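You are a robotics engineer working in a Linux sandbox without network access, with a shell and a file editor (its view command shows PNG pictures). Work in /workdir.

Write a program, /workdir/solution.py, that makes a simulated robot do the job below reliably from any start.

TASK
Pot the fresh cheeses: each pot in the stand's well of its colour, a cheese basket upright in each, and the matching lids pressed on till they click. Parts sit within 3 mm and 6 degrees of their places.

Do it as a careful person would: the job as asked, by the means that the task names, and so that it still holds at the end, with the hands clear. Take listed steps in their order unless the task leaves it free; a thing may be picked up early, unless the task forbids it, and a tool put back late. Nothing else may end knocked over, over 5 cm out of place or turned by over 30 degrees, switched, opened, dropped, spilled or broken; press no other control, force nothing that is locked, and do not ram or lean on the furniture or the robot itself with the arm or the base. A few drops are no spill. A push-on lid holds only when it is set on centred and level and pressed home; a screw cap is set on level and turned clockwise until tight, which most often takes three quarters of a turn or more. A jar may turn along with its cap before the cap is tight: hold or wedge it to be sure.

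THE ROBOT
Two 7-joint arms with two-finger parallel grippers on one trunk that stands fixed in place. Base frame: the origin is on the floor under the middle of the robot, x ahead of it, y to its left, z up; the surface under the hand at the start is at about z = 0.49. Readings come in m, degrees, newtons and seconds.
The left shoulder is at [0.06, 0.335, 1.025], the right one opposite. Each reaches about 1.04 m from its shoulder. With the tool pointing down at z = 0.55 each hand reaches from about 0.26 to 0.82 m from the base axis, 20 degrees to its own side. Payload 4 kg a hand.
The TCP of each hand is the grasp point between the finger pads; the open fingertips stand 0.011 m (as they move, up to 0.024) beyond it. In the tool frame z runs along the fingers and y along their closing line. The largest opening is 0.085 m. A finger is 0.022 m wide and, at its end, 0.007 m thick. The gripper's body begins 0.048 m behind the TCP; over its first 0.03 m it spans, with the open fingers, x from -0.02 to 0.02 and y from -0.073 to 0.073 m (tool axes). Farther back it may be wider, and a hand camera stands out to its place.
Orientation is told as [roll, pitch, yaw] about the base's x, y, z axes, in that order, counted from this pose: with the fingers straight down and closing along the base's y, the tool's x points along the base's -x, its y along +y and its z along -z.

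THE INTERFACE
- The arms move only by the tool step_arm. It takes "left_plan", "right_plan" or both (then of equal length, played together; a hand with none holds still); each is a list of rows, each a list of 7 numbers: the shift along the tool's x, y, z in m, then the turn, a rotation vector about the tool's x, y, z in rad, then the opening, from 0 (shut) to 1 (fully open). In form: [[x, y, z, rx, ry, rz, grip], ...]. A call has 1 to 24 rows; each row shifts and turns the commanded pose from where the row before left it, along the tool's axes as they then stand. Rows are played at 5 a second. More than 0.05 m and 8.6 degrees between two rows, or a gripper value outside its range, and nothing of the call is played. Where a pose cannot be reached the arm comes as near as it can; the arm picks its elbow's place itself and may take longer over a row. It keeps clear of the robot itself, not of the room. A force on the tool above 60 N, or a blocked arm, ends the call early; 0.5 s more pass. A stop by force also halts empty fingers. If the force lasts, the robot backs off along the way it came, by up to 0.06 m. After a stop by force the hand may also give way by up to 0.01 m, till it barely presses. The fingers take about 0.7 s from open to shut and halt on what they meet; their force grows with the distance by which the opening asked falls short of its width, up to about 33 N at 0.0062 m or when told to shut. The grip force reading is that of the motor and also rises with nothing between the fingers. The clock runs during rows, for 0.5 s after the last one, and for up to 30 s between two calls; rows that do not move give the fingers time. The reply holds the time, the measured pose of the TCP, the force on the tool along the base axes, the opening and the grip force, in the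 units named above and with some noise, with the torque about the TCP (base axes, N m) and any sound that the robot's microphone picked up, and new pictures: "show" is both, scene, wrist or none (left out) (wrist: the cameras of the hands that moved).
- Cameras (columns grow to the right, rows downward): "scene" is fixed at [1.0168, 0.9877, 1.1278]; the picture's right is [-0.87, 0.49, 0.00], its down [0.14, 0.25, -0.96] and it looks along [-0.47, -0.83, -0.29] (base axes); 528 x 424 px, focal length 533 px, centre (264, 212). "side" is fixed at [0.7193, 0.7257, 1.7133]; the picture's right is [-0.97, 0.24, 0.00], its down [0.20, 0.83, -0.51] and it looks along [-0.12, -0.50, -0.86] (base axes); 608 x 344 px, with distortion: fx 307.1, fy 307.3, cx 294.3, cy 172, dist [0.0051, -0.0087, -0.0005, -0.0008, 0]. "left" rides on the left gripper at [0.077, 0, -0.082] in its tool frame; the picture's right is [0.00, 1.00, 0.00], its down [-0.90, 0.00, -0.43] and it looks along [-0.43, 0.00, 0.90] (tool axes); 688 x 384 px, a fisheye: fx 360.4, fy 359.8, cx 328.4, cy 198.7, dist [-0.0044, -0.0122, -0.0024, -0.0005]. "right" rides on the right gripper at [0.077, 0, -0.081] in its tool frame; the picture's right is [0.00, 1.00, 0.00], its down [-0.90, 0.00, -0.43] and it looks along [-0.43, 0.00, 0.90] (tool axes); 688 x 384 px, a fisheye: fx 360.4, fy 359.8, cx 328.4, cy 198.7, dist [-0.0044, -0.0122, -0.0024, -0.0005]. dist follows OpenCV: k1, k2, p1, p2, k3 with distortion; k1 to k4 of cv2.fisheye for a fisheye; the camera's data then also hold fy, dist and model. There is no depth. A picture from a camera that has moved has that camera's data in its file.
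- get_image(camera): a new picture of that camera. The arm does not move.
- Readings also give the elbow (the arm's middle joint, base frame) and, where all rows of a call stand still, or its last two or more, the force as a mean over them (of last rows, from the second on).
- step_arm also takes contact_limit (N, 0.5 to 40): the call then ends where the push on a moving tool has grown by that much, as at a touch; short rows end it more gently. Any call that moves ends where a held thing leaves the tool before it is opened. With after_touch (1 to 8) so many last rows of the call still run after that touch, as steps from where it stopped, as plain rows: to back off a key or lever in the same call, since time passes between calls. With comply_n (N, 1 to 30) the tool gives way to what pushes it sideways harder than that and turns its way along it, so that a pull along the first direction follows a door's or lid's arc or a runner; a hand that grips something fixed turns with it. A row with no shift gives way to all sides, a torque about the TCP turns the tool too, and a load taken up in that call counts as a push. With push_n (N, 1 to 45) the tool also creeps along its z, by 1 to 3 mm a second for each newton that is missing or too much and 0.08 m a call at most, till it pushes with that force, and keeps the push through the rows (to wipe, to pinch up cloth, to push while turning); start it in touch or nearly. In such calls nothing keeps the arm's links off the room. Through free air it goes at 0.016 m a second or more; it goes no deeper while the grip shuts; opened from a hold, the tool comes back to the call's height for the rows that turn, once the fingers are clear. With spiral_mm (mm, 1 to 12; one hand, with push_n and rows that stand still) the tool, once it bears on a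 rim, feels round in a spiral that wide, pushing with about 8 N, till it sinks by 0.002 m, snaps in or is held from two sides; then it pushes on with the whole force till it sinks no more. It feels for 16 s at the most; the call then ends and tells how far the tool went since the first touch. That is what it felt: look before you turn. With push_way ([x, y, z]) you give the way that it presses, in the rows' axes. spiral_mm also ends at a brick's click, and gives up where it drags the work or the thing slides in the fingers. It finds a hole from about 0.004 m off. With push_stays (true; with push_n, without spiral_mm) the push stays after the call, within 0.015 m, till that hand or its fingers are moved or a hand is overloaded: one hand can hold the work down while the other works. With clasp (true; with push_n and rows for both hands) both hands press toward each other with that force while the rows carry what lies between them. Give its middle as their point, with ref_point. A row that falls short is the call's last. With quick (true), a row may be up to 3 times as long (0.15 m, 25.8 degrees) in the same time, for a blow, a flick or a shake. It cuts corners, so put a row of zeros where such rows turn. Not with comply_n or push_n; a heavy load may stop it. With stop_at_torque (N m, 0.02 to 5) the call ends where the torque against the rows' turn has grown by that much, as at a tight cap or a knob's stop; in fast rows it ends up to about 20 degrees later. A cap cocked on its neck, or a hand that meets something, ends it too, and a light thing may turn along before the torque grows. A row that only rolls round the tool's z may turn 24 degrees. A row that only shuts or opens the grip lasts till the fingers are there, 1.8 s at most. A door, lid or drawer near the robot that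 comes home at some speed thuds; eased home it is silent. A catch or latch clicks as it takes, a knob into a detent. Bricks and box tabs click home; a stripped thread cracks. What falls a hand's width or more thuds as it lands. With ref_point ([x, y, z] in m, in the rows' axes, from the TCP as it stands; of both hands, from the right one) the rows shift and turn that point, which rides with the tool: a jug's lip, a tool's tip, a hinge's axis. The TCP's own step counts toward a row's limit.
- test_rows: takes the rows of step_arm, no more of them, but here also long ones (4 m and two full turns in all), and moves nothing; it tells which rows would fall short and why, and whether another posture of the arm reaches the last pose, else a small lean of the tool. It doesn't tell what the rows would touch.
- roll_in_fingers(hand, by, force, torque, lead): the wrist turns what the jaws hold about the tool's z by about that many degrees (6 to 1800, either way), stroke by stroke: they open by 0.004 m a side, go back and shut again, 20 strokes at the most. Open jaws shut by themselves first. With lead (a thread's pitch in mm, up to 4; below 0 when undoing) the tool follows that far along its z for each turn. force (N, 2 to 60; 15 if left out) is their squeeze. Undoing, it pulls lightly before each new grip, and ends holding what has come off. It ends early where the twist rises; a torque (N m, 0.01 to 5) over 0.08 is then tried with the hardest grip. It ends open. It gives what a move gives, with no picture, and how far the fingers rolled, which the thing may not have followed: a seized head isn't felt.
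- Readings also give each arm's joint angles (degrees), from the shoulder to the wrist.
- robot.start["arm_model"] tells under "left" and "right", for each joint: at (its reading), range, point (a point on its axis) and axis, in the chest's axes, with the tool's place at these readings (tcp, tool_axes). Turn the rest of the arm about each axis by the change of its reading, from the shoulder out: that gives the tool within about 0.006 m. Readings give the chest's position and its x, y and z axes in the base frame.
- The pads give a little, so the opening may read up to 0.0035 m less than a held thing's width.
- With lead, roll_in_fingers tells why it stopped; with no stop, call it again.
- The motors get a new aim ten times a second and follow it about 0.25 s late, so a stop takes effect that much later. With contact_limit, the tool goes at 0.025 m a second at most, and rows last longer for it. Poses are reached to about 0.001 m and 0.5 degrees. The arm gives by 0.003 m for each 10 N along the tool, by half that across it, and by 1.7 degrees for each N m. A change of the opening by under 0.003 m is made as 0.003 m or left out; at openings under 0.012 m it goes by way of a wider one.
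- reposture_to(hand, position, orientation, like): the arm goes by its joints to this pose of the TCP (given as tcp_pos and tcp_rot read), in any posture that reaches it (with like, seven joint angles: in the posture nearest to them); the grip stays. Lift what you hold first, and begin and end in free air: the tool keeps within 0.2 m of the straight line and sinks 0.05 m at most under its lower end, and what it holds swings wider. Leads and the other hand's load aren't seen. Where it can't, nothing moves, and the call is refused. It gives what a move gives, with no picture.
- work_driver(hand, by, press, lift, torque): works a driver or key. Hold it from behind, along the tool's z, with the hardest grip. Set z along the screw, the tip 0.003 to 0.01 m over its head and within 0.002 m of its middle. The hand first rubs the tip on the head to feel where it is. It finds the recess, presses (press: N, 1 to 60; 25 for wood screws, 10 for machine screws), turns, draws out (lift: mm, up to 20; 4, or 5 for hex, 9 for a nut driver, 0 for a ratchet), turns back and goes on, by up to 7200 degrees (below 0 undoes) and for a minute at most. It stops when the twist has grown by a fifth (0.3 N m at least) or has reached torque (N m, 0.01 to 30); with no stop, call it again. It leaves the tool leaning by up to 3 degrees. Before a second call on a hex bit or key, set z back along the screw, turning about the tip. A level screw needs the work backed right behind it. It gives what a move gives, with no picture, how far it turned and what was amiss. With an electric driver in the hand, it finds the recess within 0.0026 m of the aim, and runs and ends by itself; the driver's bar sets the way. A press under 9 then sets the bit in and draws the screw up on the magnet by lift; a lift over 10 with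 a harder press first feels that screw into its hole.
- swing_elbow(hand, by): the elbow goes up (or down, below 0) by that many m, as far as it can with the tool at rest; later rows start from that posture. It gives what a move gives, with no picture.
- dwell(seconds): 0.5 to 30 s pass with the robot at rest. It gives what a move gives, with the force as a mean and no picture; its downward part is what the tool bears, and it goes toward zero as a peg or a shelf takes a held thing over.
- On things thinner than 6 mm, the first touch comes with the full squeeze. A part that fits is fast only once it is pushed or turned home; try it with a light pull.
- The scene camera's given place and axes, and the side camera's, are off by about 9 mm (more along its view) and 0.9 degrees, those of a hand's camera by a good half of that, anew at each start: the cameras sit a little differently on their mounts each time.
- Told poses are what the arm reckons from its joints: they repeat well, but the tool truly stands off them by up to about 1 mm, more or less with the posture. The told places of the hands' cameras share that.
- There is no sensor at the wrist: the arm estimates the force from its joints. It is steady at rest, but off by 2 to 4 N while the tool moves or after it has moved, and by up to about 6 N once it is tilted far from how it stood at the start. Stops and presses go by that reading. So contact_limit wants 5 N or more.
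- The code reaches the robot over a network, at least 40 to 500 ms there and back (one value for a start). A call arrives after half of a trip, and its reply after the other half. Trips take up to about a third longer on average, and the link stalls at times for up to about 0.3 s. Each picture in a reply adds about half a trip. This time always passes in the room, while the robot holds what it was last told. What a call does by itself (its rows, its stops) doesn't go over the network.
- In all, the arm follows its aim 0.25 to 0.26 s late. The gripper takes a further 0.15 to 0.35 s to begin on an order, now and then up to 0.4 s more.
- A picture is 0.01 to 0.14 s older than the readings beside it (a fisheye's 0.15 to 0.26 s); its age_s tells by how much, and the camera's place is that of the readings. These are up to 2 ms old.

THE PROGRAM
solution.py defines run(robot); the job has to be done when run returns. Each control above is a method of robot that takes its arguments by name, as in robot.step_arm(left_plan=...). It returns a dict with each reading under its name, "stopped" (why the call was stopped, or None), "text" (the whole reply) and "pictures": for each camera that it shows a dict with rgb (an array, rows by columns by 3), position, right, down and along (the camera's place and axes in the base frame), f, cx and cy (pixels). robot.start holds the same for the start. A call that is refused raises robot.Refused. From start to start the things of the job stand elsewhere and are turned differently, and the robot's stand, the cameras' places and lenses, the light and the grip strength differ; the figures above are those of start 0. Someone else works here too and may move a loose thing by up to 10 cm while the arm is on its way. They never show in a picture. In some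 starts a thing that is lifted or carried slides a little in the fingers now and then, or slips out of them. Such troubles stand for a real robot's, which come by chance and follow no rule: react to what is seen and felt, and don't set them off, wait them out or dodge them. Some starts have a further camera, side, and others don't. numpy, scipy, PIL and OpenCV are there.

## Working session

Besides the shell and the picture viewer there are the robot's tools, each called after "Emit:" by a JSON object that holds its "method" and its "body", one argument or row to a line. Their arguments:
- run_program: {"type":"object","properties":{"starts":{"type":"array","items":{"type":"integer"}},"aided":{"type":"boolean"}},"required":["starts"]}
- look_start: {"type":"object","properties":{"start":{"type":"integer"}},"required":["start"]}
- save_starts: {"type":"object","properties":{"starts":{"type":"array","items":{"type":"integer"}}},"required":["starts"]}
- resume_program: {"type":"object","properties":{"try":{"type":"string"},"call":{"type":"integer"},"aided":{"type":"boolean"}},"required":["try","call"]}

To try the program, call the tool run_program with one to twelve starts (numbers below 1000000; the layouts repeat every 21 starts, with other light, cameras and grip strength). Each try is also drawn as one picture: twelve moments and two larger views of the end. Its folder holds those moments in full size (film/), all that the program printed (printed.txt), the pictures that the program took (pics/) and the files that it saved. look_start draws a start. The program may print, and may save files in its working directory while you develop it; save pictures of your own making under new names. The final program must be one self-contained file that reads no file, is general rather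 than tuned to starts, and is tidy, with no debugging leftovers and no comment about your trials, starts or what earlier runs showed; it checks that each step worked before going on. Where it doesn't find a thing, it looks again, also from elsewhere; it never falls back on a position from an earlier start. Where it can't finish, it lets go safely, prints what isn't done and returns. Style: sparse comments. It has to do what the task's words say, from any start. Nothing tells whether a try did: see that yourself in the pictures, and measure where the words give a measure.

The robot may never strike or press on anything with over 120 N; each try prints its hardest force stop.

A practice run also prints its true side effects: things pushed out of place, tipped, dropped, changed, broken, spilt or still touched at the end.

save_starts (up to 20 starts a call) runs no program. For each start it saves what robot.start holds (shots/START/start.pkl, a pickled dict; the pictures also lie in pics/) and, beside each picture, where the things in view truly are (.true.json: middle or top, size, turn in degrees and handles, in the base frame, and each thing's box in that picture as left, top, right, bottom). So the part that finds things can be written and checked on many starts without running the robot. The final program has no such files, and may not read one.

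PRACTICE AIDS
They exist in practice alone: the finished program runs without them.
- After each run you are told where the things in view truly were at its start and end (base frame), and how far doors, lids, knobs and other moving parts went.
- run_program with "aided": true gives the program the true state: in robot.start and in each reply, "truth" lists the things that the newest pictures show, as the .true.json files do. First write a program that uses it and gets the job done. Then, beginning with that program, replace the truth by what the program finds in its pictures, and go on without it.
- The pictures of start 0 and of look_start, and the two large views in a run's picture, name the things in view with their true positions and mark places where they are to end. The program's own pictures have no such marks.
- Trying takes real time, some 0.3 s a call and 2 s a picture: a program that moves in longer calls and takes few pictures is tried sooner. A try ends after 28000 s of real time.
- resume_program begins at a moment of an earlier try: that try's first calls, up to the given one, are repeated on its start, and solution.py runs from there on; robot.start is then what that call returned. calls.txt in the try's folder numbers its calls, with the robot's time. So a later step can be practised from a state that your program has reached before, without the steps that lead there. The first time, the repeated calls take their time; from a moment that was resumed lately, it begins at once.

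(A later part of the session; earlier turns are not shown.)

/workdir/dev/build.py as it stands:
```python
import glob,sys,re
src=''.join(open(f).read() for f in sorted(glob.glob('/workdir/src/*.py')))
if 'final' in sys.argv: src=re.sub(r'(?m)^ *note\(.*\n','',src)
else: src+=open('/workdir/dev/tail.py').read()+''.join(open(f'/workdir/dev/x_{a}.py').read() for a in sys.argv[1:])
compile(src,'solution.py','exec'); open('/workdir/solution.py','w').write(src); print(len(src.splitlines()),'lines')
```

```bash
cd /workdir && cat dev/tail.py; echo ------; cat dev/x_drop.py; echo ------; cat dev/t15.py; echo -----; cat dev/sum.py; echo ----; cat dev/show.sh; echo ----; cat dev/lib.py; ls runs
```

```text
import pickle, time, traceback
np.set_printoptions(linewidth=220, precision=4, suppress=True)
_log = open('notes.txt', 'w'); _R = []
def note(*a):
    f = lambda x: '%.4f' % x if isinstance(x, (float, np.floating)) else str(x)
    print('[%d %.0f]' % (len(_R[0].log) - 1, _R[0].t) if _R else '', *map(f, a), file=_log, flush=True)
class Rec:
    def __init__(s, robot):
        s._r = robot; s.start = robot.start; s.Refused = robot.Refused; s.log = [('start', {}, robot.start)]; s.t0 = time.time(); s.t = 0
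    def __getattr__(s, n):
        f = getattr(s._r, n)
        def g(**k):
            r = f(**k); s.t = r.get('time_s', s.t)
            q = dict(r); q['pictures'] = {c: {**p, 'rgb': cv2.imencode('.png', p['rgb'])[1]} for c, p in r.get('pictures', {}).items()}
            s.log.append((n, k, q))
            x = [l for l in r.get('text', '').split('\n') if n != 'get_image' and l and not l.startswith(('left_', 'right_', 'chest', 'time_s', 'left joints', 'right joints', 'taken', 'stops so far'))]
            if x or r.get('stopped'): note('   reply', [l[:150] for l in x])
            return r
        return g
_run = run
def run(robot):
    r = Rec(robot); _R.append(r)
    try: _run(r)
    except Exception:
        note(traceback.format_exc()); print('CRASH', traceback.format_exc().strip().split('\n')[-1])
    pickle.dump(r.log, open('log.pkl', 'wb')); note('real', round(time.time() - r.t0), 'cpu', round(time.process_time()))
------

# test: let the load go at a random row of some carries
_rng = np.random.default_rng(); _state = dict(left=None, done=0)
_play = Arm.play
def play(self, rows, **options):
    if not self.held: _state['left'] = None
    elif _state['left'] is None:
        _state['left'] = int(_rng.integers(1, 26)) if _rng.random() < 0.3 and _state['done'] < 4 else 10 ** 6
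    if self.held and not options and _state['left'] < len(rows):
        k = _state['left']; _state['left'] = 10 ** 6; _state['done'] += 1
        if k: _play(self, rows[:k])
        w = self.width; note('DROP', self.held.kind, self.held.moved(*self.pose()).centre.round(2))
        self.grip(w + 0.024); self.width = w
        return _play(self, [*rows[k:], *np.zeros((3, 6))])
    if self.held: _state['left'] -= len(rows) * (not options)
    return _play(self, rows, **options)
Arm.play = play
------
"""Offline: a thing has landed on the stand; can the planner bring it home?"""
exec(open('/workdir/dev/lib.py').read())
import time
class RB: pass
rng=np.random.default_rng(int(sys.argv[1])); stat=collections.defaultdict(list); t00=time.time()
def gap(t,sc):
    S=np.vstack([t.centre+(t.hull()-t.centre)*k for k in(1,)]); n=len(SPOKES); H=t.hull().reshape(-1,n,3); S=np.concatenate([np.linspace(a,b,6).reshape(-1,3) for a,b in zip(H[:-1],H[1:])])
    for o in sc.wells+sc.seated:
        if o.shape.contains((S-o.centre)).any(): return False
    return S[:,2].min()>sc.board+STAND-1e-4
while time.time()-t00<float(sys.argv[2]):
    s=rng.choice([100,101,102,103,104,105,108,109,110,111,115,116])
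    wells,loose,ground,room,_=pickle.load(open(f'/workdir/dev/sc{s}.pkl','rb'))
    rb=RB(); rb.start=survey(s)[0]; arms=[Arm(rb,'left'),Arm(rb,'right')]
    sc=Scene(wells); sc.ground=ground; sc.room=room
    for a in arms: a.floor=sc.board+0.11
    loose=[Thing(t.kind,t.colour,t.centre,t.axis) for t in loose]
    thing=loose[rng.integers(len(loose))]; k=KINDS.index(thing.kind)
    done=[w for w in wells if w.colour!=thing.colour and rng.random()<.5][:3]
    sc.seated=[seat(kind,w) for kind in KINDS[:k] for w in wells]+[seat(thing.kind,w) for w in done]; sc.loose=[t for t in loose if KINDS.index(t.kind)>k]
    state=rng.choice(sys.argv[3:] or ['up','lying','inverted','pot']); mid,F=sc.stand_frame()
    if state=='pot':
        if thing.kind=='lid': continue
        w=[w for w in wells if w not in done][0]; t=seat(thing.kind,w); t.colour=thing.colour; t.axis=-UP
        if t.kind=='pot': t.centre[2]+=0.008
    else:
      for _ in range(300):
        c=mid+F@np.append(rng.uniform(-.016,.016,2),0); ax={'up':UP,'inverted':-UP,'lying':F@heading(rng.choice([0,90,180,270])+rng.normal(0,12))}[state]
        t=Thing(thing.kind,thing.colour,c,unit(ax+rng.normal(0,.1,3))).rest_on(sc.board+STAND)
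        for _ in range(8):
            if gap(t,sc): break
            t.centre[2]+=.002
        else: continue
        break
      else: continue
    sc.loose.append(t); pl=Planner(sc,arms); t0=t; steps=0; ok=False; tt=time.time()
    while steps<7:
        plan=pl.pick(t,ROOMY) or pl.pick(t,TIGHT)
        if not plan: break
        arm,p,R=plan; held=t.seen_from(p,R); sc.loose.remove(t); place=pl.place(arm,held,pl.relays(None)); steps+=1
        if place.well: ok=True; break
        t=place.goal; sc.loose.append(t)
    stat[t0.kind,state].append(steps if ok else -1-steps)
for k,v in sorted(stat.items()): print(*k,dict(collections.Counter(v)))
-----
"""Short summary of tries: troubles, and the end state from the logged truth."""
import sys,glob,re,pickle,numpy as np
for d in [d for a in sys.argv[1:] for d in sorted(glob.glob(f'/workdir/runs/{a}*'))]:
    try: N=open(d+'/notes.txt').read().split('\n')
    except Exception: print(d,'no notes'); continue
    ev=[]
    for l in N:
        m=re.match(r'\[(\d+) \d+\] (.*)',l)
        if not m: continue
        i,t=m[1],m[2]
        if t.startswith('TROUBLE'): ev.append(f'{i}:{t[12:60]}')
        elif t.startswith('Traceback'): ev.append(f'{i}:CRASH')
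        elif t.startswith(('DROP','FLIP','spiral','NUDGE')): ev.append(f'{i}:{t[:34]}')
        elif t.startswith('unwound'): ev.append(f'{i}:unw')
        elif 'out of reach' in t: ev.append(f'{i}:reach')
        elif 'heard' in t and 'reply' in t and 'snap' not in t: ev.append(f"{i}:{re.search(r'heard: [a-z ,]*',t)[0][7:]}")
        elif t.startswith('lowered') and float(re.search(r'\] (\S+) \[',t)[1])>=0.0035: ev.append('%s:short%.0f'%(i,1000*float(re.search(r'\] (\S+) \[',t)[1])))
        elif t.startswith('SLID'): ev.append(f"{i}:slid-{t.split()[-1][0]}")
    print(d.split('/')[-1][4:],N[-2][:40],'|',' '.join(ev)[:1100])
----
show(){ awk -v a=$2 -v b=$3 '{ if (match($0,/^\[[0-9]+/)) n=substr($0,2,RLENGTH-1)+0; if (n>=a && n<=b) print substr($0,1,170)}' runs/$1/notes.txt | grep -v "reply \['stops so far[^,]*,[^,]*\]" | grep -E "\] +(${4:-pick|put|try|TROUBLE|DROP|SLID|confirm|around|lowered})" | head -${5:-40}; echo; }
----
import sys,glob,pickle,types,numpy as np,cv2
sys.path.insert(0,'/workdir/dev')
np.set_printoptions(linewidth=220,precision=3,suppress=True)
for f in sorted(glob.glob('/workdir/src/*.py')): exec(compile(open(f).read(),f,'exec'))
from data import *
from mont import montage
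class FakeArm:
    def __init__(s,side): s.side=side; s.mount=np.zeros(6); s.grey=np.float32([.31,.32,.335])
    def read(s,n): return s.reply[f'{s.side}_{n}']
    def pose(s): return np.array(s.read("tcp_pos")), Rotation.from_euler("xyz", s.read("tcp_rot"), degrees=True).as_matrix() @ DOWN
def load(s):
    st,V,T=survey(s); arms={k:FakeArm(k) for k in('left','right')}; out=[]
    for side,p,r in V:
        arms[side].reply=r; out.append(View(p,arms[side]))
    return arms,out,T
PAL=dict(red=(0,0,255),yellow=(0,255,255),green=(0,200,0),blue=(255,80,0),white=(255,255,255),board=(70,70,70),wood=(60,100,140))
def labels(v):
    im=sum(v.layers[k][...,None]/255*np.array(c) for k,c in PAL.items())
    im=np.uint8(np.clip(im,0,255)); im[v.free==0]=v.rgb[...,::-1][v.free==0]//2+np.uint8([60,0,60]); return im
def true_things(T):
    out=[]
    st=[t for t in T if t['name']=='pot stand'][0]
    Rz=turn(UP*np.radians(st['yaw']+90)); c=np.array(st['centre']); c[2]=0.805
    for col,(dx,dy) in dict(blue=(-1,-1),red=(-1,1),yellow=(1,-1),green=(1,1)).items():
        out.append(Thing('well',col,c+Rz@[dx*0.046,dy*0.048,0]))
    for t in T:
        n=t['name']
        if 'basket' in n: out.append(Thing('basket','white',t['centre']))
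        elif n.endswith('lid'): out.append(Thing('lid',n.split()[0],t['centre']))
        elif n.endswith('pot'): out.append(Thing('pot',n.split()[0],t['centre']))
        else: continue
        out[-1].truth=t
    return out
def draw(v,things,reach=None,others=(),scale=1):
    im=cv2.resize(v.rgb[...,::-1].copy(),None,fx=scale,fy=scale,interpolation=cv2.INTER_CUBIC)
    P=lambda X:np.int32(np.round(((v.project(X)+.5)*scale-.5)))
    for t in things:
        if angle(t.centre-v.place,v.axes[:,2])>58: continue
        X,o,_=t.contour(v,others)
        for u in P(X): cv2.circle(im,tuple(map(int,u)),1,(255,0,255),-1)
        if reach:
            X,o,g,m=t.edges(v,reach,others)
            for u,k in zip(P(X+o*g[:,None]),m):
                if k>0.15: cv2.circle(im,tuple(map(int,u)),1,(255,255,0) if k>.4 else (0,0,0),-1)
    return im
VERB=False
def note(*a):
    if VERB: print(*[('%.4f'%x if isinstance(x,(float,np.floating)) else x) for x in a])
import re
class Run:
    """A logged try: views by call number, with the mounts that its notes give."""
    def __init__(s,name):
        s.dir=glob.glob(f'/workdir/runs/{name}*')[0]; s.log=pickle.load(open(s.dir+'/log.pkl','rb')); s.notes=open(s.dir+'/notes.txt').read()
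        s.arms={k:FakeArm(k) for k in('left','right')}
        m=re.search(r'calibrated \[array\((\[.*?\])\), array\((\[.*?\])\)\] ([\d.]+)',s.notes)
        if m: s.arms['left'].mount=np.array(eval(m[1])); s.arms['right'].mount=np.array(eval(m[2])); s.board=float(m[3])
    def reply(s,i):
        while 'left_tcp_pos' not in s.log[i][2]: i-=1
        return s.log[i][2]
    def view(s,i):
        n,k,r=s.log[i]; side=k['camera']; p=dict(r['pictures'][side]); p['rgb']=cv2.imdecode(p['rgb'],1)
        s.arms[side].reply=s.reply(i); return View(p,s.arms[side])
    def pics(s): return [i for i,(n,k,r) in enumerate(s.log) if n=='get_image']
    def truth(s,i): return s.log[i][2].get('truth')
def true_scene(r,i):
    """Scene from the logged truth up to call i (parts taken as upright)."""
    T=r.truth(i); st=None
    for j in range(i,-1,-1):
        st=[t for t in r.truth(j) or [] if t['name']=='pot stand']
        if st: break
    things=true_things([t for t in T if t['name']!='pot stand']+st); sc=Scene(things[:4])
    side=r.log[i][1].get('camera','left'); a=r.arms[side]; a.reply=r.reply(i); p=a.pose()[0]; sc.inhand=None
    for t in sorted(things[4:],key=lambda t:t.centre[2]):
        w=min(sc.wells,key=lambda w:np.linalg.norm((w.centre-t.centre)[:2]))
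        if np.linalg.norm((w.centre-t.centre)[:2])<0.004 and abs(t.centre[2]-(0.798+SEAT[t.kind]+t.shape.height/2))<0.003: sc.seated.append(t)
        elif np.linalg.norm(t.centre-p)<0.055 and t.centre[2]>0.83: sc.inhand=t
        else: sc.loose.append(t)
    return sc
003_start0
004_start0
005_start100
005_start101
005_start102
005_start103
005_start104
005_start105
005_start108
005_start109
005_start110
005_start111
005_start115
005_start116
006_start10
006_start16
007_start10
007_start16
007_start211
007_start213
007_start214
007_start216
007_start229
007_start230
008_start211
008_start216
008_start229
008_start232
008_start233
008_start238
009_start252
009_start257
009_start259
009_start260
009_start261
009_start263
009_start264
009_start265
009_start266
009_start267
009_start269
009_start270
010_start260
010_start264
010_start272
011_start264
011_start273
011_start275
011_start277
011_start279
011_start281
011_start283
011_start286
012_start275
013_start275
014_start275
015_start275
016_start295
016_start297
016_start299
016_start301
016_start303
016_start305
016_start308
016_start310
016_start312
016_start314
```

```bash
cd /workdir && python3 dev/build.py
```

```text
1427 lines
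```

Emit:
{"method": "run_program", "body": {
  "starts": [420,421,422,423,424,425,426,427,428,429]
}}

```text
start 420: the program ran to its end; ended at 823 s after 533 calls; force stops 0; side effects: none; picture: runs/017_start420/film.png
truly, at the start (base frame, m): pot stand middle [0.61, 0.18, 0.798], turned -90.0 degrees; red cheese pot middle [0.457, 0.245, 0.809], turned 94.0 degrees; cheese basket middle [0.562, 0.424, 0.813], turned -109.0 degrees; blue cheese pot middle [0.545, 0.025, 0.809], turned -90.0 degrees; cheese basket middle [0.558, -0.065, 0.813], turned 94.0 degrees; green cheese pot middle [0.66, 0.025, 0.809], turned -90.0 degrees; cheese basket middle [0.74, -0.178, 0.813], turned 95.0 degrees; yellow cheese pot middle [0.794, 0.323, 0.798], turned 87.0 degrees; cheese basket middle [0.636, 0.357, 0.813], turned -80.0 degrees; red pot lid middle [0.694, -0.071, 0.795], turned 132.0 degrees; blue pot lid middle [0.728, 0.569, 0.791], turned 140.0 degrees; green pot lid middle [0.451, 0.421, 0.795], turned -30.0 degrees; yellow pot lid middle [0.533, -0.188, 0.795], turned 20.0 degrees; black work board middle [0.6, 0.18, 0.777], turned -90.0 degrees
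truly, at the end (base frame, m): pot stand middle [0.61, 0.18, 0.798], turned -90.0 degrees; red cheese pot middle [0.565, 0.228, 0.823], turned 93.0 degrees; cheese basket middle [0.658, 0.227, 0.831], turned -169.0 degrees; blue cheese pot middle [0.564, 0.131, 0.823], turned -120.0 degrees; cheese basket middle [0.565, 0.13, 0.831], turned 37.0 degrees; green cheese pot middle [0.657, 0.227, 0.823], turned -119.0 degrees; cheese basket middle [0.74, -0.178, 0.813], turned 95.0 degrees; yellow cheese pot middle [0.62, 0.0, 0.811], turned 2.0 degrees; cheese basket middle [0.566, 0.227, 0.831], turned -140.0 degrees; red pot lid middle [0.565, 0.228, 0.853], turned -70.0 degrees; blue pot lid middle [0.564, 0.131, 0.853], turned 9.0 degrees; green pot lid middle [0.657, 0.227, 0.853], turned -8.0 degrees; yellow pot lid middle [0.533, -0.188, 0.795], turned 20.0 degrees
Not done: no pot at the yellow well; no basket at the yellow well; no lid at the yellow well

start 421: the program ran to its end; ended at 430 s after 265 calls; force stops 0; side effects: none; picture: runs/017_start421/film.png
truly, at the start (base frame, m): pot stand middle [0.61, 0.18, 0.798], turned -90.0 degrees; red cheese pot middle [0.515, 0.329, 0.809], turned 84.0 degrees; cheese basket middle [0.557, 0.494, 0.813], turned 12.0 degrees; blue cheese pot middle [0.545, 0.025, 0.809], turned -90.0 degrees; cheese basket middle [0.574, -0.046, 0.813], turned -33.0 degrees; green cheese pot middle [0.7, 0.03, 0.809], turned -134.0 degrees; cheese basket middle [0.711, -0.147, 0.813], turned -177.0 degrees; yellow cheese pot middle [0.727, 0.357, 0.809], turned 179.0 degrees; cheese basket middle [0.651, 0.364, 0.813], turned 171.0 degrees; red pot lid middle [0.624, -0.153, 0.795], turned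 -9.0 degrees; blue pot lid middle [0.695, 0.531, 0.795], turned -13.0 degrees; green pot lid middle [0.437, 0.453, 0.791], turned -47.0 degrees; yellow pot lid middle [0.511, -0.181, 0.795], turned 94.0 degrees; black work board middle [0.6, 0.18, 0.777], turned -90.0 degrees
truly, at the end (base frame, m): pot stand middle [0.61, 0.18, 0.798], turned -90.0 degrees; red cheese pot middle [0.565, 0.227, 0.823], turned 84.0 degrees; cheese basket middle [0.655, 0.13, 0.831], turned 10.0 degrees; blue cheese pot middle [0.564, 0.131, 0.823], turned -30.0 degrees; cheese basket middle [0.565, 0.227, 0.831], turned -93.0 degrees; green cheese pot middle [0.657, 0.227, 0.823], turned 168.0 degrees; cheese basket middle [0.657, 0.227, 0.831], turned 162.0 degrees; yellow cheese pot middle [0.656, 0.131, 0.823], turned 60.0 degrees; cheese basket middle [0.564, 0.132, 0.831], turned 111.0 degrees; red pot lid middle [0.565, 0.227, 0.853], turned 101.0 degrees; blue pot lid middle [0.564, 0.131, 0.853], turned -153.0 degrees; green pot lid middle [0.657, 0.227, 0.853], turned -145.0 degrees; yellow pot lid middle [0.656, 0.131, 0.853], turned 124.0 degrees
All four cheeses are potted.

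start 422: the program ran to its end; ended at 520 s after 296 calls; force stops 0; side effects: none; picture: runs/017_start422/film.png
truly, at the start (base frame, m): pot stand middle [0.658, 0.123, 0.798], turned -90.0 degrees; red cheese pot middle [0.593, 0.278, 0.809], turned -90.0 degrees; cheese basket middle [0.566, 0.361, 0.813], turned 31.0 degrees; blue cheese pot middle [0.593, -0.032, 0.809], turned -90.0 degrees; cheese basket middle [0.639, -0.11, 0.813], turned 104.0 degrees; green cheese pot middle [0.797, 0.029, 0.809], turned 10.0 degrees; cheese basket middle [0.68, -0.175, 0.813], turned -4.0 degrees; yellow cheese pot middle [0.69, 0.318, 0.809], turned 48.0 degrees; cheese basket middle [0.793, 0.281, 0.813], turned 3.0 degrees; red pot lid middle [0.69, -0.269, 0.792], turned 155.0 degrees; blue pot lid middle [0.7, 0.418, 0.795], turned 102.0 degrees; green pot lid middle [0.526, 0.446, 0.795], turned -11.0 degrees; yellow pot lid middle [0.526, -0.177, 0.795], turned 148.0 degrees; black work board middle [0.648, 0.123, 0.777], turned -90.0 degrees
truly, at the end (base frame, m): pot stand middle [0.658, 0.123, 0.798], turned -90.0 degrees; red cheese pot middle [0.613, 0.17, 0.823], turned 119.0 degrees; cheese basket middle [0.706, 0.171, 0.831], turned -30.0 degrees; blue cheese pot middle [0.612, 0.076, 0.823], turned -118.0 degrees; cheese basket middle [0.613, 0.169, 0.831], turned 174.0 degrees; green cheese pot middle [0.705, 0.171, 0.823], turned -61.0 degrees; cheese basket middle [0.705, 0.074, 0.831], turned 46.0 degrees; yellow cheese pot middle [0.705, 0.074, 0.823], turned -4.0 degrees; cheese basket middle [0.613, 0.076, 0.831], turned -46.0 degrees; red pot lid middle [0.613, 0.17, 0.853], turned 123.0 degrees; blue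 pot lid middle [0.612, 0.076, 0.853], turned 42.0 degrees; green pot lid middle [0.705, 0.171, 0.853], turned -71.0 degrees; yellow pot lid middle [0.705, 0.074, 0.853], turned 178.0 degrees
All four cheeses are potted.

start 423: the program ran to its end; ended at 495 s after 315 calls; force stops 0; side effects: none; picture: runs/017_start423/film.png
truly, at the start (base frame, m): pot stand middle [0.61, 0.13, 0.798], turned -90.0 degrees; red cheese pot middle [0.525, 0.299, 0.809], turned -17.0 degrees; cheese basket middle [0.394, 0.389, 0.792], turned 89.0 degrees; blue cheese pot middle [0.545, -0.025, 0.809], turned -90.0 degrees; cheese basket middle [0.547, -0.147, 0.813], turned 47.0 degrees; green cheese pot middle [0.707, -0.025, 0.809], turned 22.0 degrees; cheese basket middle [0.725, -0.169, 0.813], turned 166.0 degrees; yellow cheese pot middle [0.74, 0.331, 0.809], turned -79.0 degrees; cheese basket middle [0.626, 0.393, 0.813], turned 92.0 degrees; red pot lid middle [0.614, -0.229, 0.795], turned 77.0 degrees; blue pot lid middle [0.701, 0.481, 0.795], turned 29.0 degrees; green pot lid middle [0.58, 0.465, 0.795], turned -168.0 degrees; yellow pot lid middle [0.471, -0.254, 0.792], turned 145.0 degrees; black work board middle [0.6, 0.13, 0.777], turned -90.0 degrees
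truly, at the end (base frame, m): pot stand middle [0.61, 0.13, 0.798], turned -90.0 degrees; red cheese pot middle [0.565, 0.178, 0.823], turned -106.0 degrees; cheese basket middle [0.657, 0.178, 0.831], turned -162.0 degrees; blue cheese pot middle [0.566, 0.082, 0.823], turned -90.0 degrees; cheese basket middle [0.565, 0.178, 0.831], turned 47.0 degrees; green cheese pot middle [0.657, 0.177, 0.823], turned -10.0 degrees; cheese basket middle [0.656, 0.082, 0.831], turned -135.0 degrees; yellow cheese pot middle [0.657, 0.081, 0.823], turned -108.0 degrees; cheese basket middle [0.565, 0.082, 0.831], turned 32.0 degrees; red pot lid middle [0.565, 0.178, 0.853], turned 167.0 degrees; blue pot lid middle [0.566, 0.082, 0.853], turned 29.0 degrees; green pot lid middle [0.657, 0.177, 0.853], turned 131.0 degrees; yellow pot lid middle [0.657, 0.081, 0.853], turned -57.0 degrees
All four cheeses are potted.

start 424: the program ran to its end; ended at 569 s after 365 calls; force stops 0; side effects: none; picture: runs/017_start424/film.png
truly, at the start (base frame, m): pot stand middle [0.591, 0.183, 0.798], turned -73.0 degrees; red cheese pot middle [0.484, 0.399, 0.809], turned 16.0 degrees; cheese basket middle [0.706, 0.493, 0.813], turned -165.0 degrees; blue cheese pot middle [0.545, 0.025, 0.809], turned -90.0 degrees; cheese basket middle [0.513, -0.117, 0.813], turned 156.0 degrees; green cheese pot middle [0.769, 0.138, 0.803], turned 115.0 degrees; cheese basket middle [0.612, -0.085, 0.813], turned 92.0 degrees; yellow cheese pot middle [0.655, 0.39, 0.809], turned -21.0 degrees; cheese basket middle [0.808, 0.279, 0.792], turned -88.0 degrees; red pot lid middle [0.686, -0.185, 0.795], turned 163.0 degrees; blue pot lid middle [0.609, 0.546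, 0.795], turned -15.0 degrees; green pot lid middle [0.499, 0.5, 0.795], turned -94.0 degrees; yellow pot lid middle [0.516, -0.226, 0.789], turned -72.0 degrees; black work board middle [0.6, 0.18, 0.777], turned -90.0 degrees
truly, at the end (base frame, m): pot stand middle [0.591, 0.183, 0.798], turned -73.0 degrees; red cheese pot middle [0.534, 0.214, 0.823], turned 55.0 degrees; cheese basket middle [0.623, 0.242, 0.831], turned 165.0 degrees; blue cheese pot middle [0.561, 0.123, 0.823], turned -180.0 degrees; cheese basket middle [0.649, 0.15, 0.831], turned 95.0 degrees; green cheese pot middle [0.623, 0.242, 0.823], turned 97.0 degrees; cheese basket middle [0.534, 0.214, 0.831], turned 2.0 degrees; yellow cheese pot middle [0.65, 0.149, 0.823], turned -111.0 degrees; cheese basket middle [0.561, 0.123, 0.831], turned 166.0 degrees; red pot lid middle [0.534, 0.214, 0.853], turned -97.0 degrees; blue pot lid middle [0.561, 0.123, 0.853], turned -45.0 degrees; green pot lid middle [0.623, 0.242, 0.853], turned -144.0 degrees; yellow pot lid middle [0.65, 0.149, 0.853], turned -132.0 degrees
All four cheeses are potted.

start 425: the program ran to its end; ended at 512 s after 323 calls; force stops 0; side effects: none; picture: runs/017_start425/film.png
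truly, at the start (base frame, m): pot stand middle [0.61, 0.13, 0.798], turned -90.0 degrees; red cheese pot middle [0.499, 0.288, 0.809], turned -27.0 degrees; cheese basket middle [0.633, 0.496, 0.813], turned 111.0 degrees; blue cheese pot middle [0.521, -0.038, 0.809], turned -1.0 degrees; cheese basket middle [0.473, -0.231, 0.813], turned 87.0 degrees; green cheese pot middle [0.742, -0.016, 0.809], turned -174.0 degrees; cheese basket middle [0.631, -0.12, 0.813], turned -171.0 degrees; yellow cheese pot middle [0.769, 0.31, 0.803], turned 175.0 degrees; cheese basket middle [0.636, 0.349, 0.813], turned 103.0 degrees; red pot lid middle [0.758, -0.153, 0.793], turned 26.0 degrees; blue pot lid middle [0.465, 0.417, 0.795], turned 0.0 degrees; green pot lid middle [0.739, 0.498, 0.792], turned -82.0 degrees; yellow pot lid middle [0.579, -0.246, 0.795], turned 66.0 degrees; black work board middle [0.6, 0.13, 0.777], turned -90.0 degrees
truly, at the end (base frame, m): pot stand middle [0.61, 0.13, 0.798], turned -90.0 degrees; red cheese pot middle [0.566, 0.177, 0.823], turned 112.0 degrees; cheese basket middle [0.566, 0.178, 0.831], turned 54.0 degrees; blue cheese pot middle [0.564, 0.081, 0.823], turned -1.0 degrees; cheese basket middle [0.657, 0.177, 0.831], turned 111.0 degrees; green cheese pot middle [0.657, 0.177, 0.823], turned 126.0 degrees; cheese basket middle [0.658, 0.081, 0.831], turned -113.0 degrees; yellow cheese pot middle [0.657, 0.081, 0.823], turned 6.0 degrees; cheese basket middle [0.564, 0.082, 0.831], turned 99.0 degrees; red pot lid middle [0.566, 0.177, 0.853], turned -25.0 degrees; blue pot lid middle [0.564, 0.081, 0.853], turned 20.0 degrees; green pot lid middle [0.657, 0.177, 0.853], turned 175.0 degrees; yellow pot lid middle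 [0.657, 0.081, 0.853], turned 7.0 degrees
All four cheeses are potted.

start 426: the program ran to its end; ended at 738 s after 426 calls; force stops 0; side effects: none; picture: runs/017_start426/film.png
truly, at the start (base frame, m): pot stand middle [0.61, 0.23, 0.798], turned -90.0 degrees; red cheese pot middle [0.429, 0.327, 0.802], turned -13.0 degrees; cheese basket middle [0.545, 0.47, 0.813], turned -90.0 degrees; blue cheese pot middle [0.533, 0.046, 0.809], turned 66.0 degrees; cheese basket middle [0.527, -0.189, 0.799], turned 116.0 degrees; green cheese pot middle [0.795, 0.145, 0.797], turned -88.0 degrees; cheese basket middle [0.626, -0.026, 0.813], turned 134.0 degrees; yellow cheese pot middle [0.769, 0.276, 0.803], turned -42.0 degrees; cheese basket middle [0.681, 0.456, 0.813], turned 0.0 degrees; red pot lid middle [0.723, -0.107, 0.795], turned 142.0 degrees; blue pot lid middle [0.614, 0.593, 0.795], turned -73.0 degrees; green pot lid middle [0.508, 0.548, 0.795], turned -149.0 degrees; yellow pot lid middle [0.514, -0.09, 0.795], turned -21.0 degrees; black work board middle [0.6, 0.23, 0.777], turned -90.0 degrees
truly, at the end (base frame, m): pot stand middle [0.61, 0.23, 0.798], turned -90.0 degrees; red cheese pot middle [0.565, 0.278, 0.823], turned 81.0 degrees; cheese basket middle [0.565, 0.278, 0.831], turned -149.0 degrees; blue cheese pot middle [0.565, 0.181, 0.823], turned 65.0 degrees; cheese basket middle [0.656, 0.277, 0.831], turned 47.0 degrees; green cheese pot middle [0.657, 0.277, 0.823], turned -83.0 degrees; cheese basket middle [0.658, 0.182, 0.831], turned -104.0 degrees; yellow cheese pot middle [0.657, 0.181, 0.823], turned -68.0 degrees; cheese basket middle [0.565, 0.181, 0.831], turned -60.0 degrees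; red pot lid middle [0.565, 0.278, 0.853], turned 82.0 degrees; blue pot lid middle [0.565, 0.181, 0.853], turned -134.0 degrees; green pot lid middle [0.657, 0.277, 0.853], turned -159.0 degrees; yellow pot lid middle [0.657, 0.181, 0.853], turned -81.0 degrees; black work board middle [0.6, 0.23, 0.777], turned -90.0 degrees
All four cheeses are potted.

start 427: the program ran to its end; ended at 540 s after 339 calls; force stops 0; side effects: none; picture: runs/017_start427/film.png
truly, at the start (base frame, m): pot stand middle [0.61, 0.13, 0.798], turned -90.0 degrees; red cheese pot middle [0.545, 0.285, 0.809], turned -90.0 degrees; cheese basket middle [0.602, 0.366, 0.813], turned 135.0 degrees; blue cheese pot middle [0.539, -0.018, 0.809], turned -81.0 degrees; cheese basket middle [0.545, -0.11, 0.813], turned -90.0 degrees; green cheese pot middle [0.66, -0.025, 0.809], turned -90.0 degrees; cheese basket middle [0.717, -0.101, 0.813], turned -64.0 degrees; yellow cheese pot middle [0.719, 0.338, 0.809], turned -21.0 degrees; cheese basket middle [0.807, 0.162, 0.792], turned 93.0 degrees; red pot lid middle [0.642, -0.18, 0.795], turned 174.0 degrees; blue pot lid middle [0.704, 0.465, 0.795], turned -139.0 degrees; green pot lid middle [0.575, 0.466, 0.795], turned 6.0 degrees; yellow pot lid middle [0.492, -0.209, 0.795], turned 98.0 degrees; black work board middle [0.6, 0.13, 0.777], turned -90.0 degrees
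truly, at the end (base frame, m): pot stand middle [0.61, 0.13, 0.798], turned -90.0 degrees; red cheese pot middle [0.565, 0.177, 0.823], turned -180.0 degrees; cheese basket middle [0.656, 0.082, 0.831], turned 138.0 degrees; blue cheese pot middle [0.565, 0.082, 0.823], turned -120.0 degrees; cheese basket middle [0.566, 0.177, 0.831], turned 167.0 degrees; green cheese pot middle [0.657, 0.177, 0.823], turned -120.0 degrees; cheese basket middle [0.657, 0.177, 0.831], turned 5.0 degrees; yellow cheese pot middle [0.657, 0.081, 0.823], turned 167.0 degrees; cheese basket middle [0.565, 0.082, 0.831], turned -74.0 degrees; red pot lid middle [0.565, 0.177, 0.853], turned -86.0 degrees; blue pot lid middle [0.565, 0.082, 0.853], turned -139.0 degrees; green pot lid middle [0.657, 0.177, 0.853], turned 6.0 degrees; yellow pot lid middle [0.657, 0.081, 0.853], turned 29.0 degrees
All four cheeses are potted.

start 428: the program ran to its end; ended at 474 s after 303 calls; force stops 0; side effects: none; picture: runs/017_start428/film.png
truly, at the start (base frame, m): pot stand middle [0.66, 0.13, 0.798], turned -90.0 degrees; red cheese pot middle [0.566, 0.283, 0.809], turned -45.0 degrees; cheese basket middle [0.515, 0.44, 0.813], turned -142.0 degrees; blue cheese pot middle [0.595, -0.025, 0.809], turned -90.0 degrees; cheese basket middle [0.613, -0.106, 0.813], turned 73.0 degrees; green cheese pot middle [0.754, -0.028, 0.809], turned -40.0 degrees; cheese basket middle [0.731, -0.114, 0.813], turned -24.0 degrees; yellow cheese pot middle [0.774, 0.281, 0.809], turned 16.0 degrees; cheese basket middle [0.756, 0.357, 0.813], turned -87.0 degrees; red pot lid middle [0.739, -0.214, 0.795], turned -71.0 degrees; blue pot lid middle [0.773, 0.522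, 0.791], turned -149.0 degrees; green pot lid middle [0.683, 0.517, 0.793], turned -176.0 degrees; yellow pot lid middle [0.564, -0.277, 0.789], turned -20.0 degrees; black work board middle [0.65, 0.13, 0.777], turned -90.0 degrees
truly, at the end (base frame, m): pot stand middle [0.66, 0.13, 0.798], turned -90.0 degrees; red cheese pot middle [0.615, 0.178, 0.823], turned -45.0 degrees; cheese basket middle [0.706, 0.178, 0.831], turned -142.0 degrees; blue cheese pot middle [0.615, 0.081, 0.823], turned -30.0 degrees; cheese basket middle [0.615, 0.08, 0.831], turned 163.0 degrees; green cheese pot middle [0.706, 0.178, 0.823], turned -100.0 degrees; cheese basket middle [0.708, 0.081, 0.831], turned 28.0 degrees; yellow cheese pot middle [0.707, 0.081, 0.823], turned -24.0 degrees; cheese basket middle [0.615, 0.177, 0.831], turned -118.0 degrees; red pot lid middle [0.615, 0.178, 0.853], turned -2.0 degrees; blue pot lid middle [0.615, 0.081, 0.853], turned 92.0 degrees; green pot lid middle [0.706, 0.178, 0.853], turned 104.0 degrees; yellow pot lid middle [0.707, 0.081, 0.853], turned -81.0 degrees
All four cheeses are potted.

start 429: the program ran to its end; ended at 493 s after 319 calls; force stops 0; side effects: none; picture: runs/017_start429/film.png
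truly, at the start (base frame, m): pot stand middle [0.66, 0.13, 0.798], turned -90.0 degrees; red cheese pot middle [0.52, 0.316, 0.809], turned -136.0 degrees; cheese basket middle [0.507, 0.444, 0.813], turned -161.0 degrees; blue cheese pot middle [0.595, -0.025, 0.809], turned -90.0 degrees; cheese basket middle [0.595, -0.11, 0.813], turned -90.0 degrees; green cheese pot middle [0.71, -0.025, 0.809], turned -90.0 degrees; cheese basket middle [0.669, -0.219, 0.813], turned 47.0 degrees; yellow cheese pot middle [0.71, 0.285, 0.809], turned -90.0 degrees; cheese basket middle [0.79, 0.252, 0.813], turned 170.0 degrees; red pot lid middle [0.758, -0.23, 0.795], turned 146.0 degrees; blue pot lid middle [0.683, 0.485, 0.795], turned -89.0 degrees; green pot lid middle [0.59, 0.458, 0.795], turned 180.0 degrees; yellow pot lid middle [0.563, -0.28, 0.788], turned 17.0 degrees; black work board middle [0.65, 0.13, 0.777], turned -90.0 degrees
truly, at the end (base frame, m): pot stand middle [0.66, 0.13, 0.798], turned -90.0 degrees; red cheese pot middle [0.615, 0.177, 0.823], turned -86.0 degrees; cheese basket middle [0.707, 0.177, 0.831], turned 139.0 degrees; blue cheese pot middle [0.615, 0.081, 0.823], turned 4.0 degrees; cheese basket middle [0.615, 0.178, 0.831], turned -88.0 degrees; green cheese pot middle [0.708, 0.177, 0.823], turned -116.0 degrees; cheese basket middle [0.708, 0.081, 0.831], turned 100.0 degrees; yellow cheese pot middle [0.707, 0.081, 0.823], turned -110.0 degrees; cheese basket middle [0.615, 0.081, 0.831], turned 98.0 degrees; red pot lid middle [0.615, 0.177, 0.853], turned 175.0 degrees; blue pot lid middle [0.615, 0.081, 0.853], turned -88.0 degrees; green pot lid middle [0.708, 0.177, 0.853], turned 180.0 degrees; yellow pot lid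 middle [0.707, 0.081, 0.853], turned -39.0 degrees
All four cheeses are potted.
```

```bash
cd /workdir && python3 dev/sum.py 017
```

```text
start420 [533 823] real 1424 cpu 70 | 373:unw 401:unw
start421 [265 430] real 802 cpu 42 | 100:slid-p 166:slid-b
start422 [296 520] real 922 cpu 43 | 93:yellow pot is not where it was
start423 [315 495] real 868 cpu 42 | 184:slid-b 220:short4 282:thing new lies next to the yellow lid
start424 [365 569] real 1022 cpu 49 | 106:thing new lies next to the red pot 167:unw 188:basket is not where it was 349:unw
start425 [323 512] real 910 cpu 42 | 84:slid-p 100:short5 130:slid-b
start426 [426 738] real 1293 cpu 54 | 121:unw 198:left arm was stopped: stopped in row 5 (left han 253:slid-b 286:slid-b 290:slid-b 293:slid-b 297:slid-b 300:slid-b 304:slid-b 307:slid-b
start427 [339 540] real 948 cpu 44 | 143:basket is not where it was
start428 [303 474] real 818 cpu 42 | 180:red lid is not where it was
start429 [319 493] real 904 cpu 45 | 62:slid-p 77:left arm was stopped: stopped in row 5 (left han 95:slid-p 123:basket is not where it was 295:slid-l
```

View /workdir/runs/017_start420/film.png

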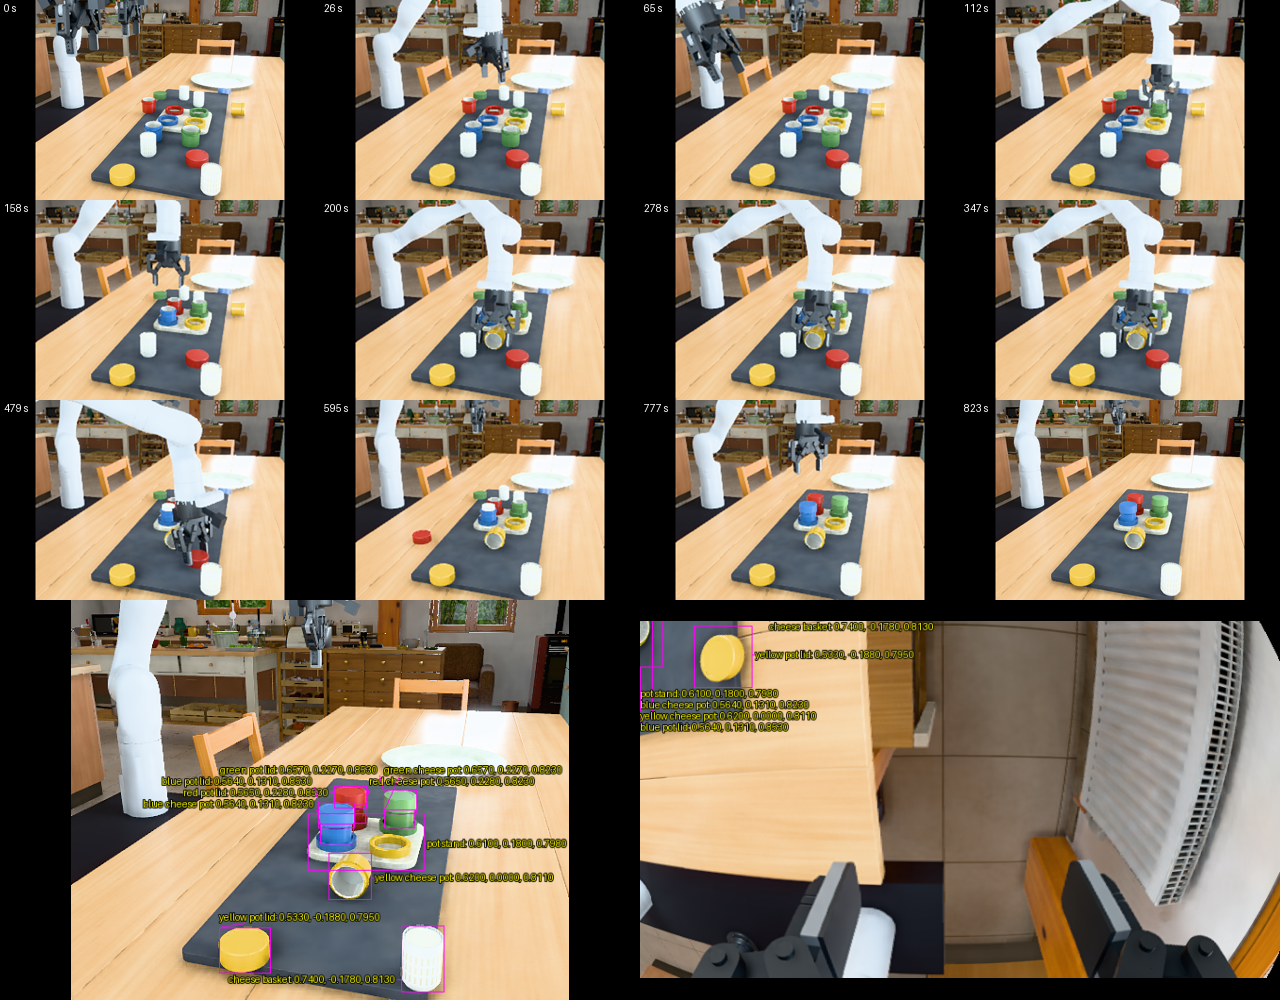

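```bash
cd /workdir && . dev/show.sh; show 017_start420 70 175 "pick|put|TROUBLE|load|unwound" 44; show 017_start420 360 470 "pick|put|TROUBLE|unwound" 20
```

```text
[77 148] put blue pot [0.5636 0.132  0.8227] [0. 0. 1.] 0.2355 blue well
[79 150] load blue pot [-0.0002  0.0007  0.0013] [-0.0018  0.0037 -0.    ] 0.7758 0.0568 [-0.     -0.      0.0189] [ 0.0017  0.     -1.    ]
[81 152] load blue pot [0.0001 0.0007 0.0011] [-0.0062  0.0012 -0.0001] 0.8059 0.0568 [-0.     -0.      0.0189] [ 0.0017  0.     -1.    ]
[83 155] load blue pot [0.0006 0.0004 0.0001] [-0.0146  0.0049 -0.0001] 0.8240 0.0568 [-0.     -0.      0.0189] [ 0.0017  0.     -1.    ]
[86 158] pick yellow pot 7.9939
[94 171] put yellow pot [0.62   0.     0.8115] [-0.     -0.9973  0.0738] 8.0006 None
[96 175] load yellow pot [ 0.0003  0.0003 -0.0006] [-0.0018 -0.0091  0.0065] 0.7402 0.0563 [-0.0164  0.     -0.0015] [ 0.9659 -0.      0.2589]
[98 177] load yellow pot [ 0.0006  0.0007 -0.0003] [-0.002  -0.0113  0.0071] 0.7842 0.0563 [-0.0164  0.     -0.0015] [ 0.9659 -0.      0.2589]
[102 182] pick yellow pot 8.0228
[110 193] put yellow pot [0.62   0.     0.8115] [-0.     -0.9973  0.0738] 8.0192 None
[112 194] load yellow pot [0.0001 0.0005 0.    ] [-0.0012 -0.0013  0.0044] 0.7751 0.0571 [-0.017   0.     -0.0019] [0.9665 0.     0.2567]
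[114 196] load yellow pot [ 0.0009  0.0004 -0.0003] [-0.0015 -0.0036  0.0054] 0.8041 0.0571 [-0.017   0.     -0.0019] [0.9665 0.     0.2567]
[118 201] pick yellow pot 8.0223
[126 212] put yellow pot [0.62   0.     0.8115] [-0.     -0.9973  0.0738] 7.9926 None
[128 214] load yellow pot [ 0.0009  0.0003 -0.0002] [-0.0028 -0.0132  0.01  ] 0.7704 0.0571 [-0.0158  0.     -0.0016] [ 0.9651 -0.      0.2617]
[130 216] load yellow pot [-0.      0.0005  0.0006] [-0.0019 -0.0152  0.0066] 0.8090 0.0571 [-0.0158  0.     -0.0016] [ 0.9651 -0.      0.2617]
[134 221] pick yellow pot 8.0413
[142 232] put yellow pot [0.62   0.     0.8115] [-0.     -0.9973  0.0738] 8.0009 None
[144 234] load yellow pot [ 0.0009  0.0003 -0.0003] [-0.0039 -0.0017  0.0143] 0.7954 0.0571 [-0.0161 -0.     -0.0025] [ 0.9665 -0.      0.2567]
[146 236] load yellow pot [ 0.0009  0.0003 -0.0002] [-0.0032 -0.0025  0.012 ] 0.7674 0.0571 [-0.0161 -0.     -0.0025] [ 0.9665 -0.      0.2567]
[150 240] pick yellow pot 7.9981
[158 252] put yellow pot [0.62   0.     0.8115] [-0.     -0.9973  0.0738] 7.9928 None
[160 253] load yellow pot [0.0005 0.0003 0.0003] [-0.0031  0.0069  0.0112] 0.7693 0.0571 [-0.0158 -0.     -0.0015] [0.9647 0.     0.2633]
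[162 255] load yellow pot [0.0007 0.0005 0.0002] [-0.0026  0.0072  0.0093] 0.8327 0.0571 [-0.0158 -0.     -0.0015] [0.9647 0.     0.2633]
[166 260] pick yellow pot 8.0126
[174 271] put yellow pot [0.62   0.     0.8115] [-0.     -0.9973  0.0738] 7.9959 None

[362 527] pick yellow pot 3.0982
[362 527] pick yellow pot 3.0982
[373 557] unwound left [-28.1, 12.0, -7.9, 85.9, 1.4, 82.2, 20.0]
[381 571] pick yellow pot 3.0982
[381 571] pick yellow pot 3.0982
[399 612] pick yellow pot 3.0997
[399 612] pick yellow pot 3.0997
[399 612] pick basket 0.0000
[401 626] unwound right [-28.2, 12.1, -8.0, 85.7, 1.3, 82.3, 20.0]
[409 637] put basket [0.5635 0.2281 0.8307] [0. 0. 1.] 0.0000 red well
[418 649] pick basket 0.0000
[426 661] put basket [0.6554 0.2277 0.8307] [0. 0. 1.] 0.0001 green well
[435 672] pick green lid 0.3842
[443 685] put green lid [0.6559 0.2282 0.8522] [0. 0. 1.] 0.0001 green well
[461 708] pick red lid 0.0000
[469 721] put red lid [0.5638 0.2279 0.8522] [0. 0. 1.] 0.0000 red well
```

```bash
cd /workdir && . dev/show.sh; show 017_start426 270 325 "pick|put|TROUBLE|load|lowered|around|seated" 30; cat dev/t10.py
```

```text
[270 490] load basket [0.001  0.     0.0014] [-0.0085 -0.0004  0.0111] 0.3306 0.0432 [0.0049 0.     0.0154] [-0.7871 -0.     -0.6169]
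[272 492] load basket [-0.0006  0.0002  0.0046] [ 0.0121 -0.0007 -0.0152] 0.3448 0.0432 [0.0049 0.     0.0154] [-0.7871 -0.     -0.6169]
[273 495] lowered [-0.0003 -0.0006 -0.    ] 0.0006 [-3.4, -0.3, 4.3] False 
[276 499] pick basket 0.0000
[282 510] around basket [-0.      0.0002  0.0327] [-0.0052  0.0035 -1.    ] [-0.0014 -0.0002  0.0048] [-0.0333 -0.0004  0.0007] 0.4345
[284 514] put basket [0.6562 0.2784 0.8308] [0. 0. 1.] 0.0101 green well
[286 518] load basket [0.0007 0.0001 0.0044] [ 0.0178  0.0017 -0.0005] 0.5284 0.0432 [-0.0014 -0.      0.0375] [-0.0386  0.     -0.9993]
[288 520] load basket [ 0.0002 -0.0001  0.0004] [-0.0086 -0.0004  0.0002] 0.5243 0.0432 [-0.0007  0.0001  0.0419] [-0.0208  0.0017 -0.9998]
[289 524] lowered [-0.0002  0.0008 -0.    ] -0.0017 [0.2, 0.9, -1.2] False 
[290 524] load basket [ 0.0014  0.0001 -0.0053] [0.2842 0.0004 0.0351] 0.5233 0.0432 [-0.0007  0.0001  0.0419] [-0.0208  0.0017 -0.9998]
[293 527] load basket [-0.001  -0.0002  0.0049] [-0.247   0.0001 -0.0352] 0.5415 0.0432 [0.0007 0.0002 0.0367] [ 0.2634  0.0021 -0.9647]
[295 529] load basket [-0.0027 -0.0004  0.0014] [-0.1351  0.0024  0.007 ] 0.5439 0.0432 [-0.0003 -0.0001  0.0415] [ 0.0164  0.0022 -0.9999]
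[296 533] lowered [-0.0001  0.0007 -0.    ] -0.0019 [1.3, -1.0, -0.3] False 
[297 533] load basket [ 0.0005  0.0002 -0.0054] [0.3097 0.001  0.0545] 0.5121 0.0432 [-0.0003 -0.0001  0.0415] [ 0.0164  0.0022 -0.9999]
[298 535] put basket [0.656  0.2784 0.8308] [0. 0. 1.] 0.7480 green well
[300 539] load basket [-0.001   0.      0.0063] [-0.332  -0.0001 -0.0546] 0.4991 0.0432 [0.0002 0.0001 0.0361] [ 0.326   0.0032 -0.9454]
[302 541] load basket [-0.0019 -0.0003  0.0015] [-0.1206 -0.0031  0.008 ] 0.5742 0.0432 [-0.0008  0.0002  0.0424] [-0.006   0.0031 -1.    ]
[303 545] lowered [-0.0001  0.0004 -0.    ] -0.0015 [0.9, -0.5, 0.8] False 
[304 545] load basket [-0.0048 -0.0001  0.0039] [-0.0817 -0.004   0.0038] 0.4691 0.0432 [-0.0008  0.0002  0.0424] [-0.006   0.0031 -1.    ]
[307 549] load basket [ 0.0032 -0.0005 -0.0024] [-0.0355 -0.0014  0.0038] 0.5413 0.0432 [-0.0056  0.0001  0.0462] [-0.0877 -0.001  -0.9961]
[309 551] load basket [-0.     -0.0001 -0.0001] [ 0.0063 -0.0049 -0.0007] 0.5499 0.0432 [-0.0024 -0.0004  0.0438] [-0.1232 -0.0024 -0.9924]
[310 555] lowered [-0.0006  0.0003 -0.    ] -0.0024 [1.7, -0.1, -0.7] False 
[311 555] load basket [-0.0014  0.0001  0.001 ] [ 0.0104 -0.001  -0.0012] 0.4693 0.0432 [-0.0024 -0.0004  0.0438] [-0.1232 -0.0024 -0.9924]
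[314 558] seated basket [0.0022 0.002  0.    ] 0.7770 35 free [-0.0009  0.0001 -0.0048] 1.0405 0.8338
[314 558] pick yellow lid 0.0000
[320 569] around yellow lid [0.0002 0.0002 0.0126] [-0.0035  0.0017 -1.    ] [ 0.0005  0.     -0.0005] [ 0.0054  0.0002 -0.    ] 0.8475
[322 573] put yellow lid [0.6567 0.1819 0.8523] [0. 0. 1.] 0.0001 yellow well
[324 576] load yellow lid [-0.0002  0.0007  0.0006] [0.0067 0.0004 0.    ] 0.8129 0.0592 [0.0002 0.     0.0126] [-0.0035  0.     -1.    ]

"""Offline: a thing lands at random; can the planner bring it home?"""
exec(open('/workdir/dev/lib.py').read())
import time
class RB: pass
rng=np.random.default_rng(int(sys.argv[1])); stat=collections.defaultdict(list); t00=time.time()
while time.time()-t00<float(sys.argv[2]):
    s=rng.choice([100,101,102,103,104,105,108,109,110,111,115,116])
    wells,loose,ground,room,_=pickle.load(open(f'/workdir/dev/sc{s}.pkl','rb'))
    rb=RB(); rb.start=survey(s)[0]; arms=[Arm(rb,'left'),Arm(rb,'right')]
    sc=Scene(wells); sc.ground=ground; sc.room=room
    for a in arms: a.floor=sc.board+0.11
    loose=[Thing(t.kind,t.colour,t.centre,t.axis) for t in loose]
    thing=loose[rng.integers(len(loose))]; k=KINDS.index(thing.kind)
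    sc.seated=[seat(kind,w) for kind in KINDS[:k] for w in wells]; sc.loose=[t for t in loose if KINDS.index(t.kind)>=k and t is not thing]
    state=rng.choice(sys.argv[3:] or ['up','lying','inverted']); 
    for _ in range(200):
        c=thing.centre+np.append(rng.normal(0,0.06,2),0); ax={'up':UP,'inverted':-UP,'lying':heading(rng.uniform(0,360))}[state]
        t=Thing(thing.kind,thing.colour,c,ax)
        if state=='lying': t.lay()
        t.rest_on(sc.table); H=t.hull(); cells=np.round((H[:,:2]-GRID[0,0])/CELL).astype(int); g=ground[tuple(np.clip(cells,0,np.array(GRID.shape[:2])-1).T)]
        if np.ptp(g)>0.001 or g.max()>0.02: continue
        t.rest_on(sc.table+g[0]); below,beside=sc.clearance(t.hull())
        if below>-0.001 and beside>0: break
    else: continue
    sc.loose.append(t); pl=Planner(sc,arms); t0=t; steps=0; ok=False
    while steps<6:
        plan=pl.pick(t,ROOMY) or pl.pick(t,TIGHT)
        if not plan: break
        arm,p,R=plan; held=t.seen_from(p,R); sc.loose.remove(t); place=pl.place(arm,held,pl.relays(None)); steps+=1
        if place.well: ok=True; break
        t=place.goal; sc.loose.append(t)
    stat[t0.kind,state].append(steps if ok else -1)
    if not ok: print('FAIL',s,t0.kind,state,t0.centre,t0.axis,'gap %.3f'%beside,'steps',steps,t.centre if steps else '')
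for k,v in sorted(stat.items()): print(*k,dict(collections.Counter(v)))
```

```bash
cd /workdir && cat dev/v.py; python3 dev/v.py 017_start426 272 275 278 280 282 286 288 290 311
```

```text
exec(open('/workdir/dev/lib.py').read())
r=Run(sys.argv[1]); ims=[]
for i in map(int,sys.argv[2:]):
    im=r.view(i).rgb[...,::-1].copy(); cv2.putText(im,str(i),(5,25),0,.8,(0,0,255),2); ims.append(im)
montage(ims,'v/a.png',2 if len(ims)<7 else 3)Traceback (most recent call last):
  File "/workdir/dev/v.py", line 4, in <module>
    im=r.view(i).rgb[...,::-1].copy(); cv2.putText(im,str(i),(5,25),0,.8,(0,0,255),2); ims.append(im)
       ~~~~~~^^^
  File "<string>", line 61, in view
KeyError: 'camera'
```

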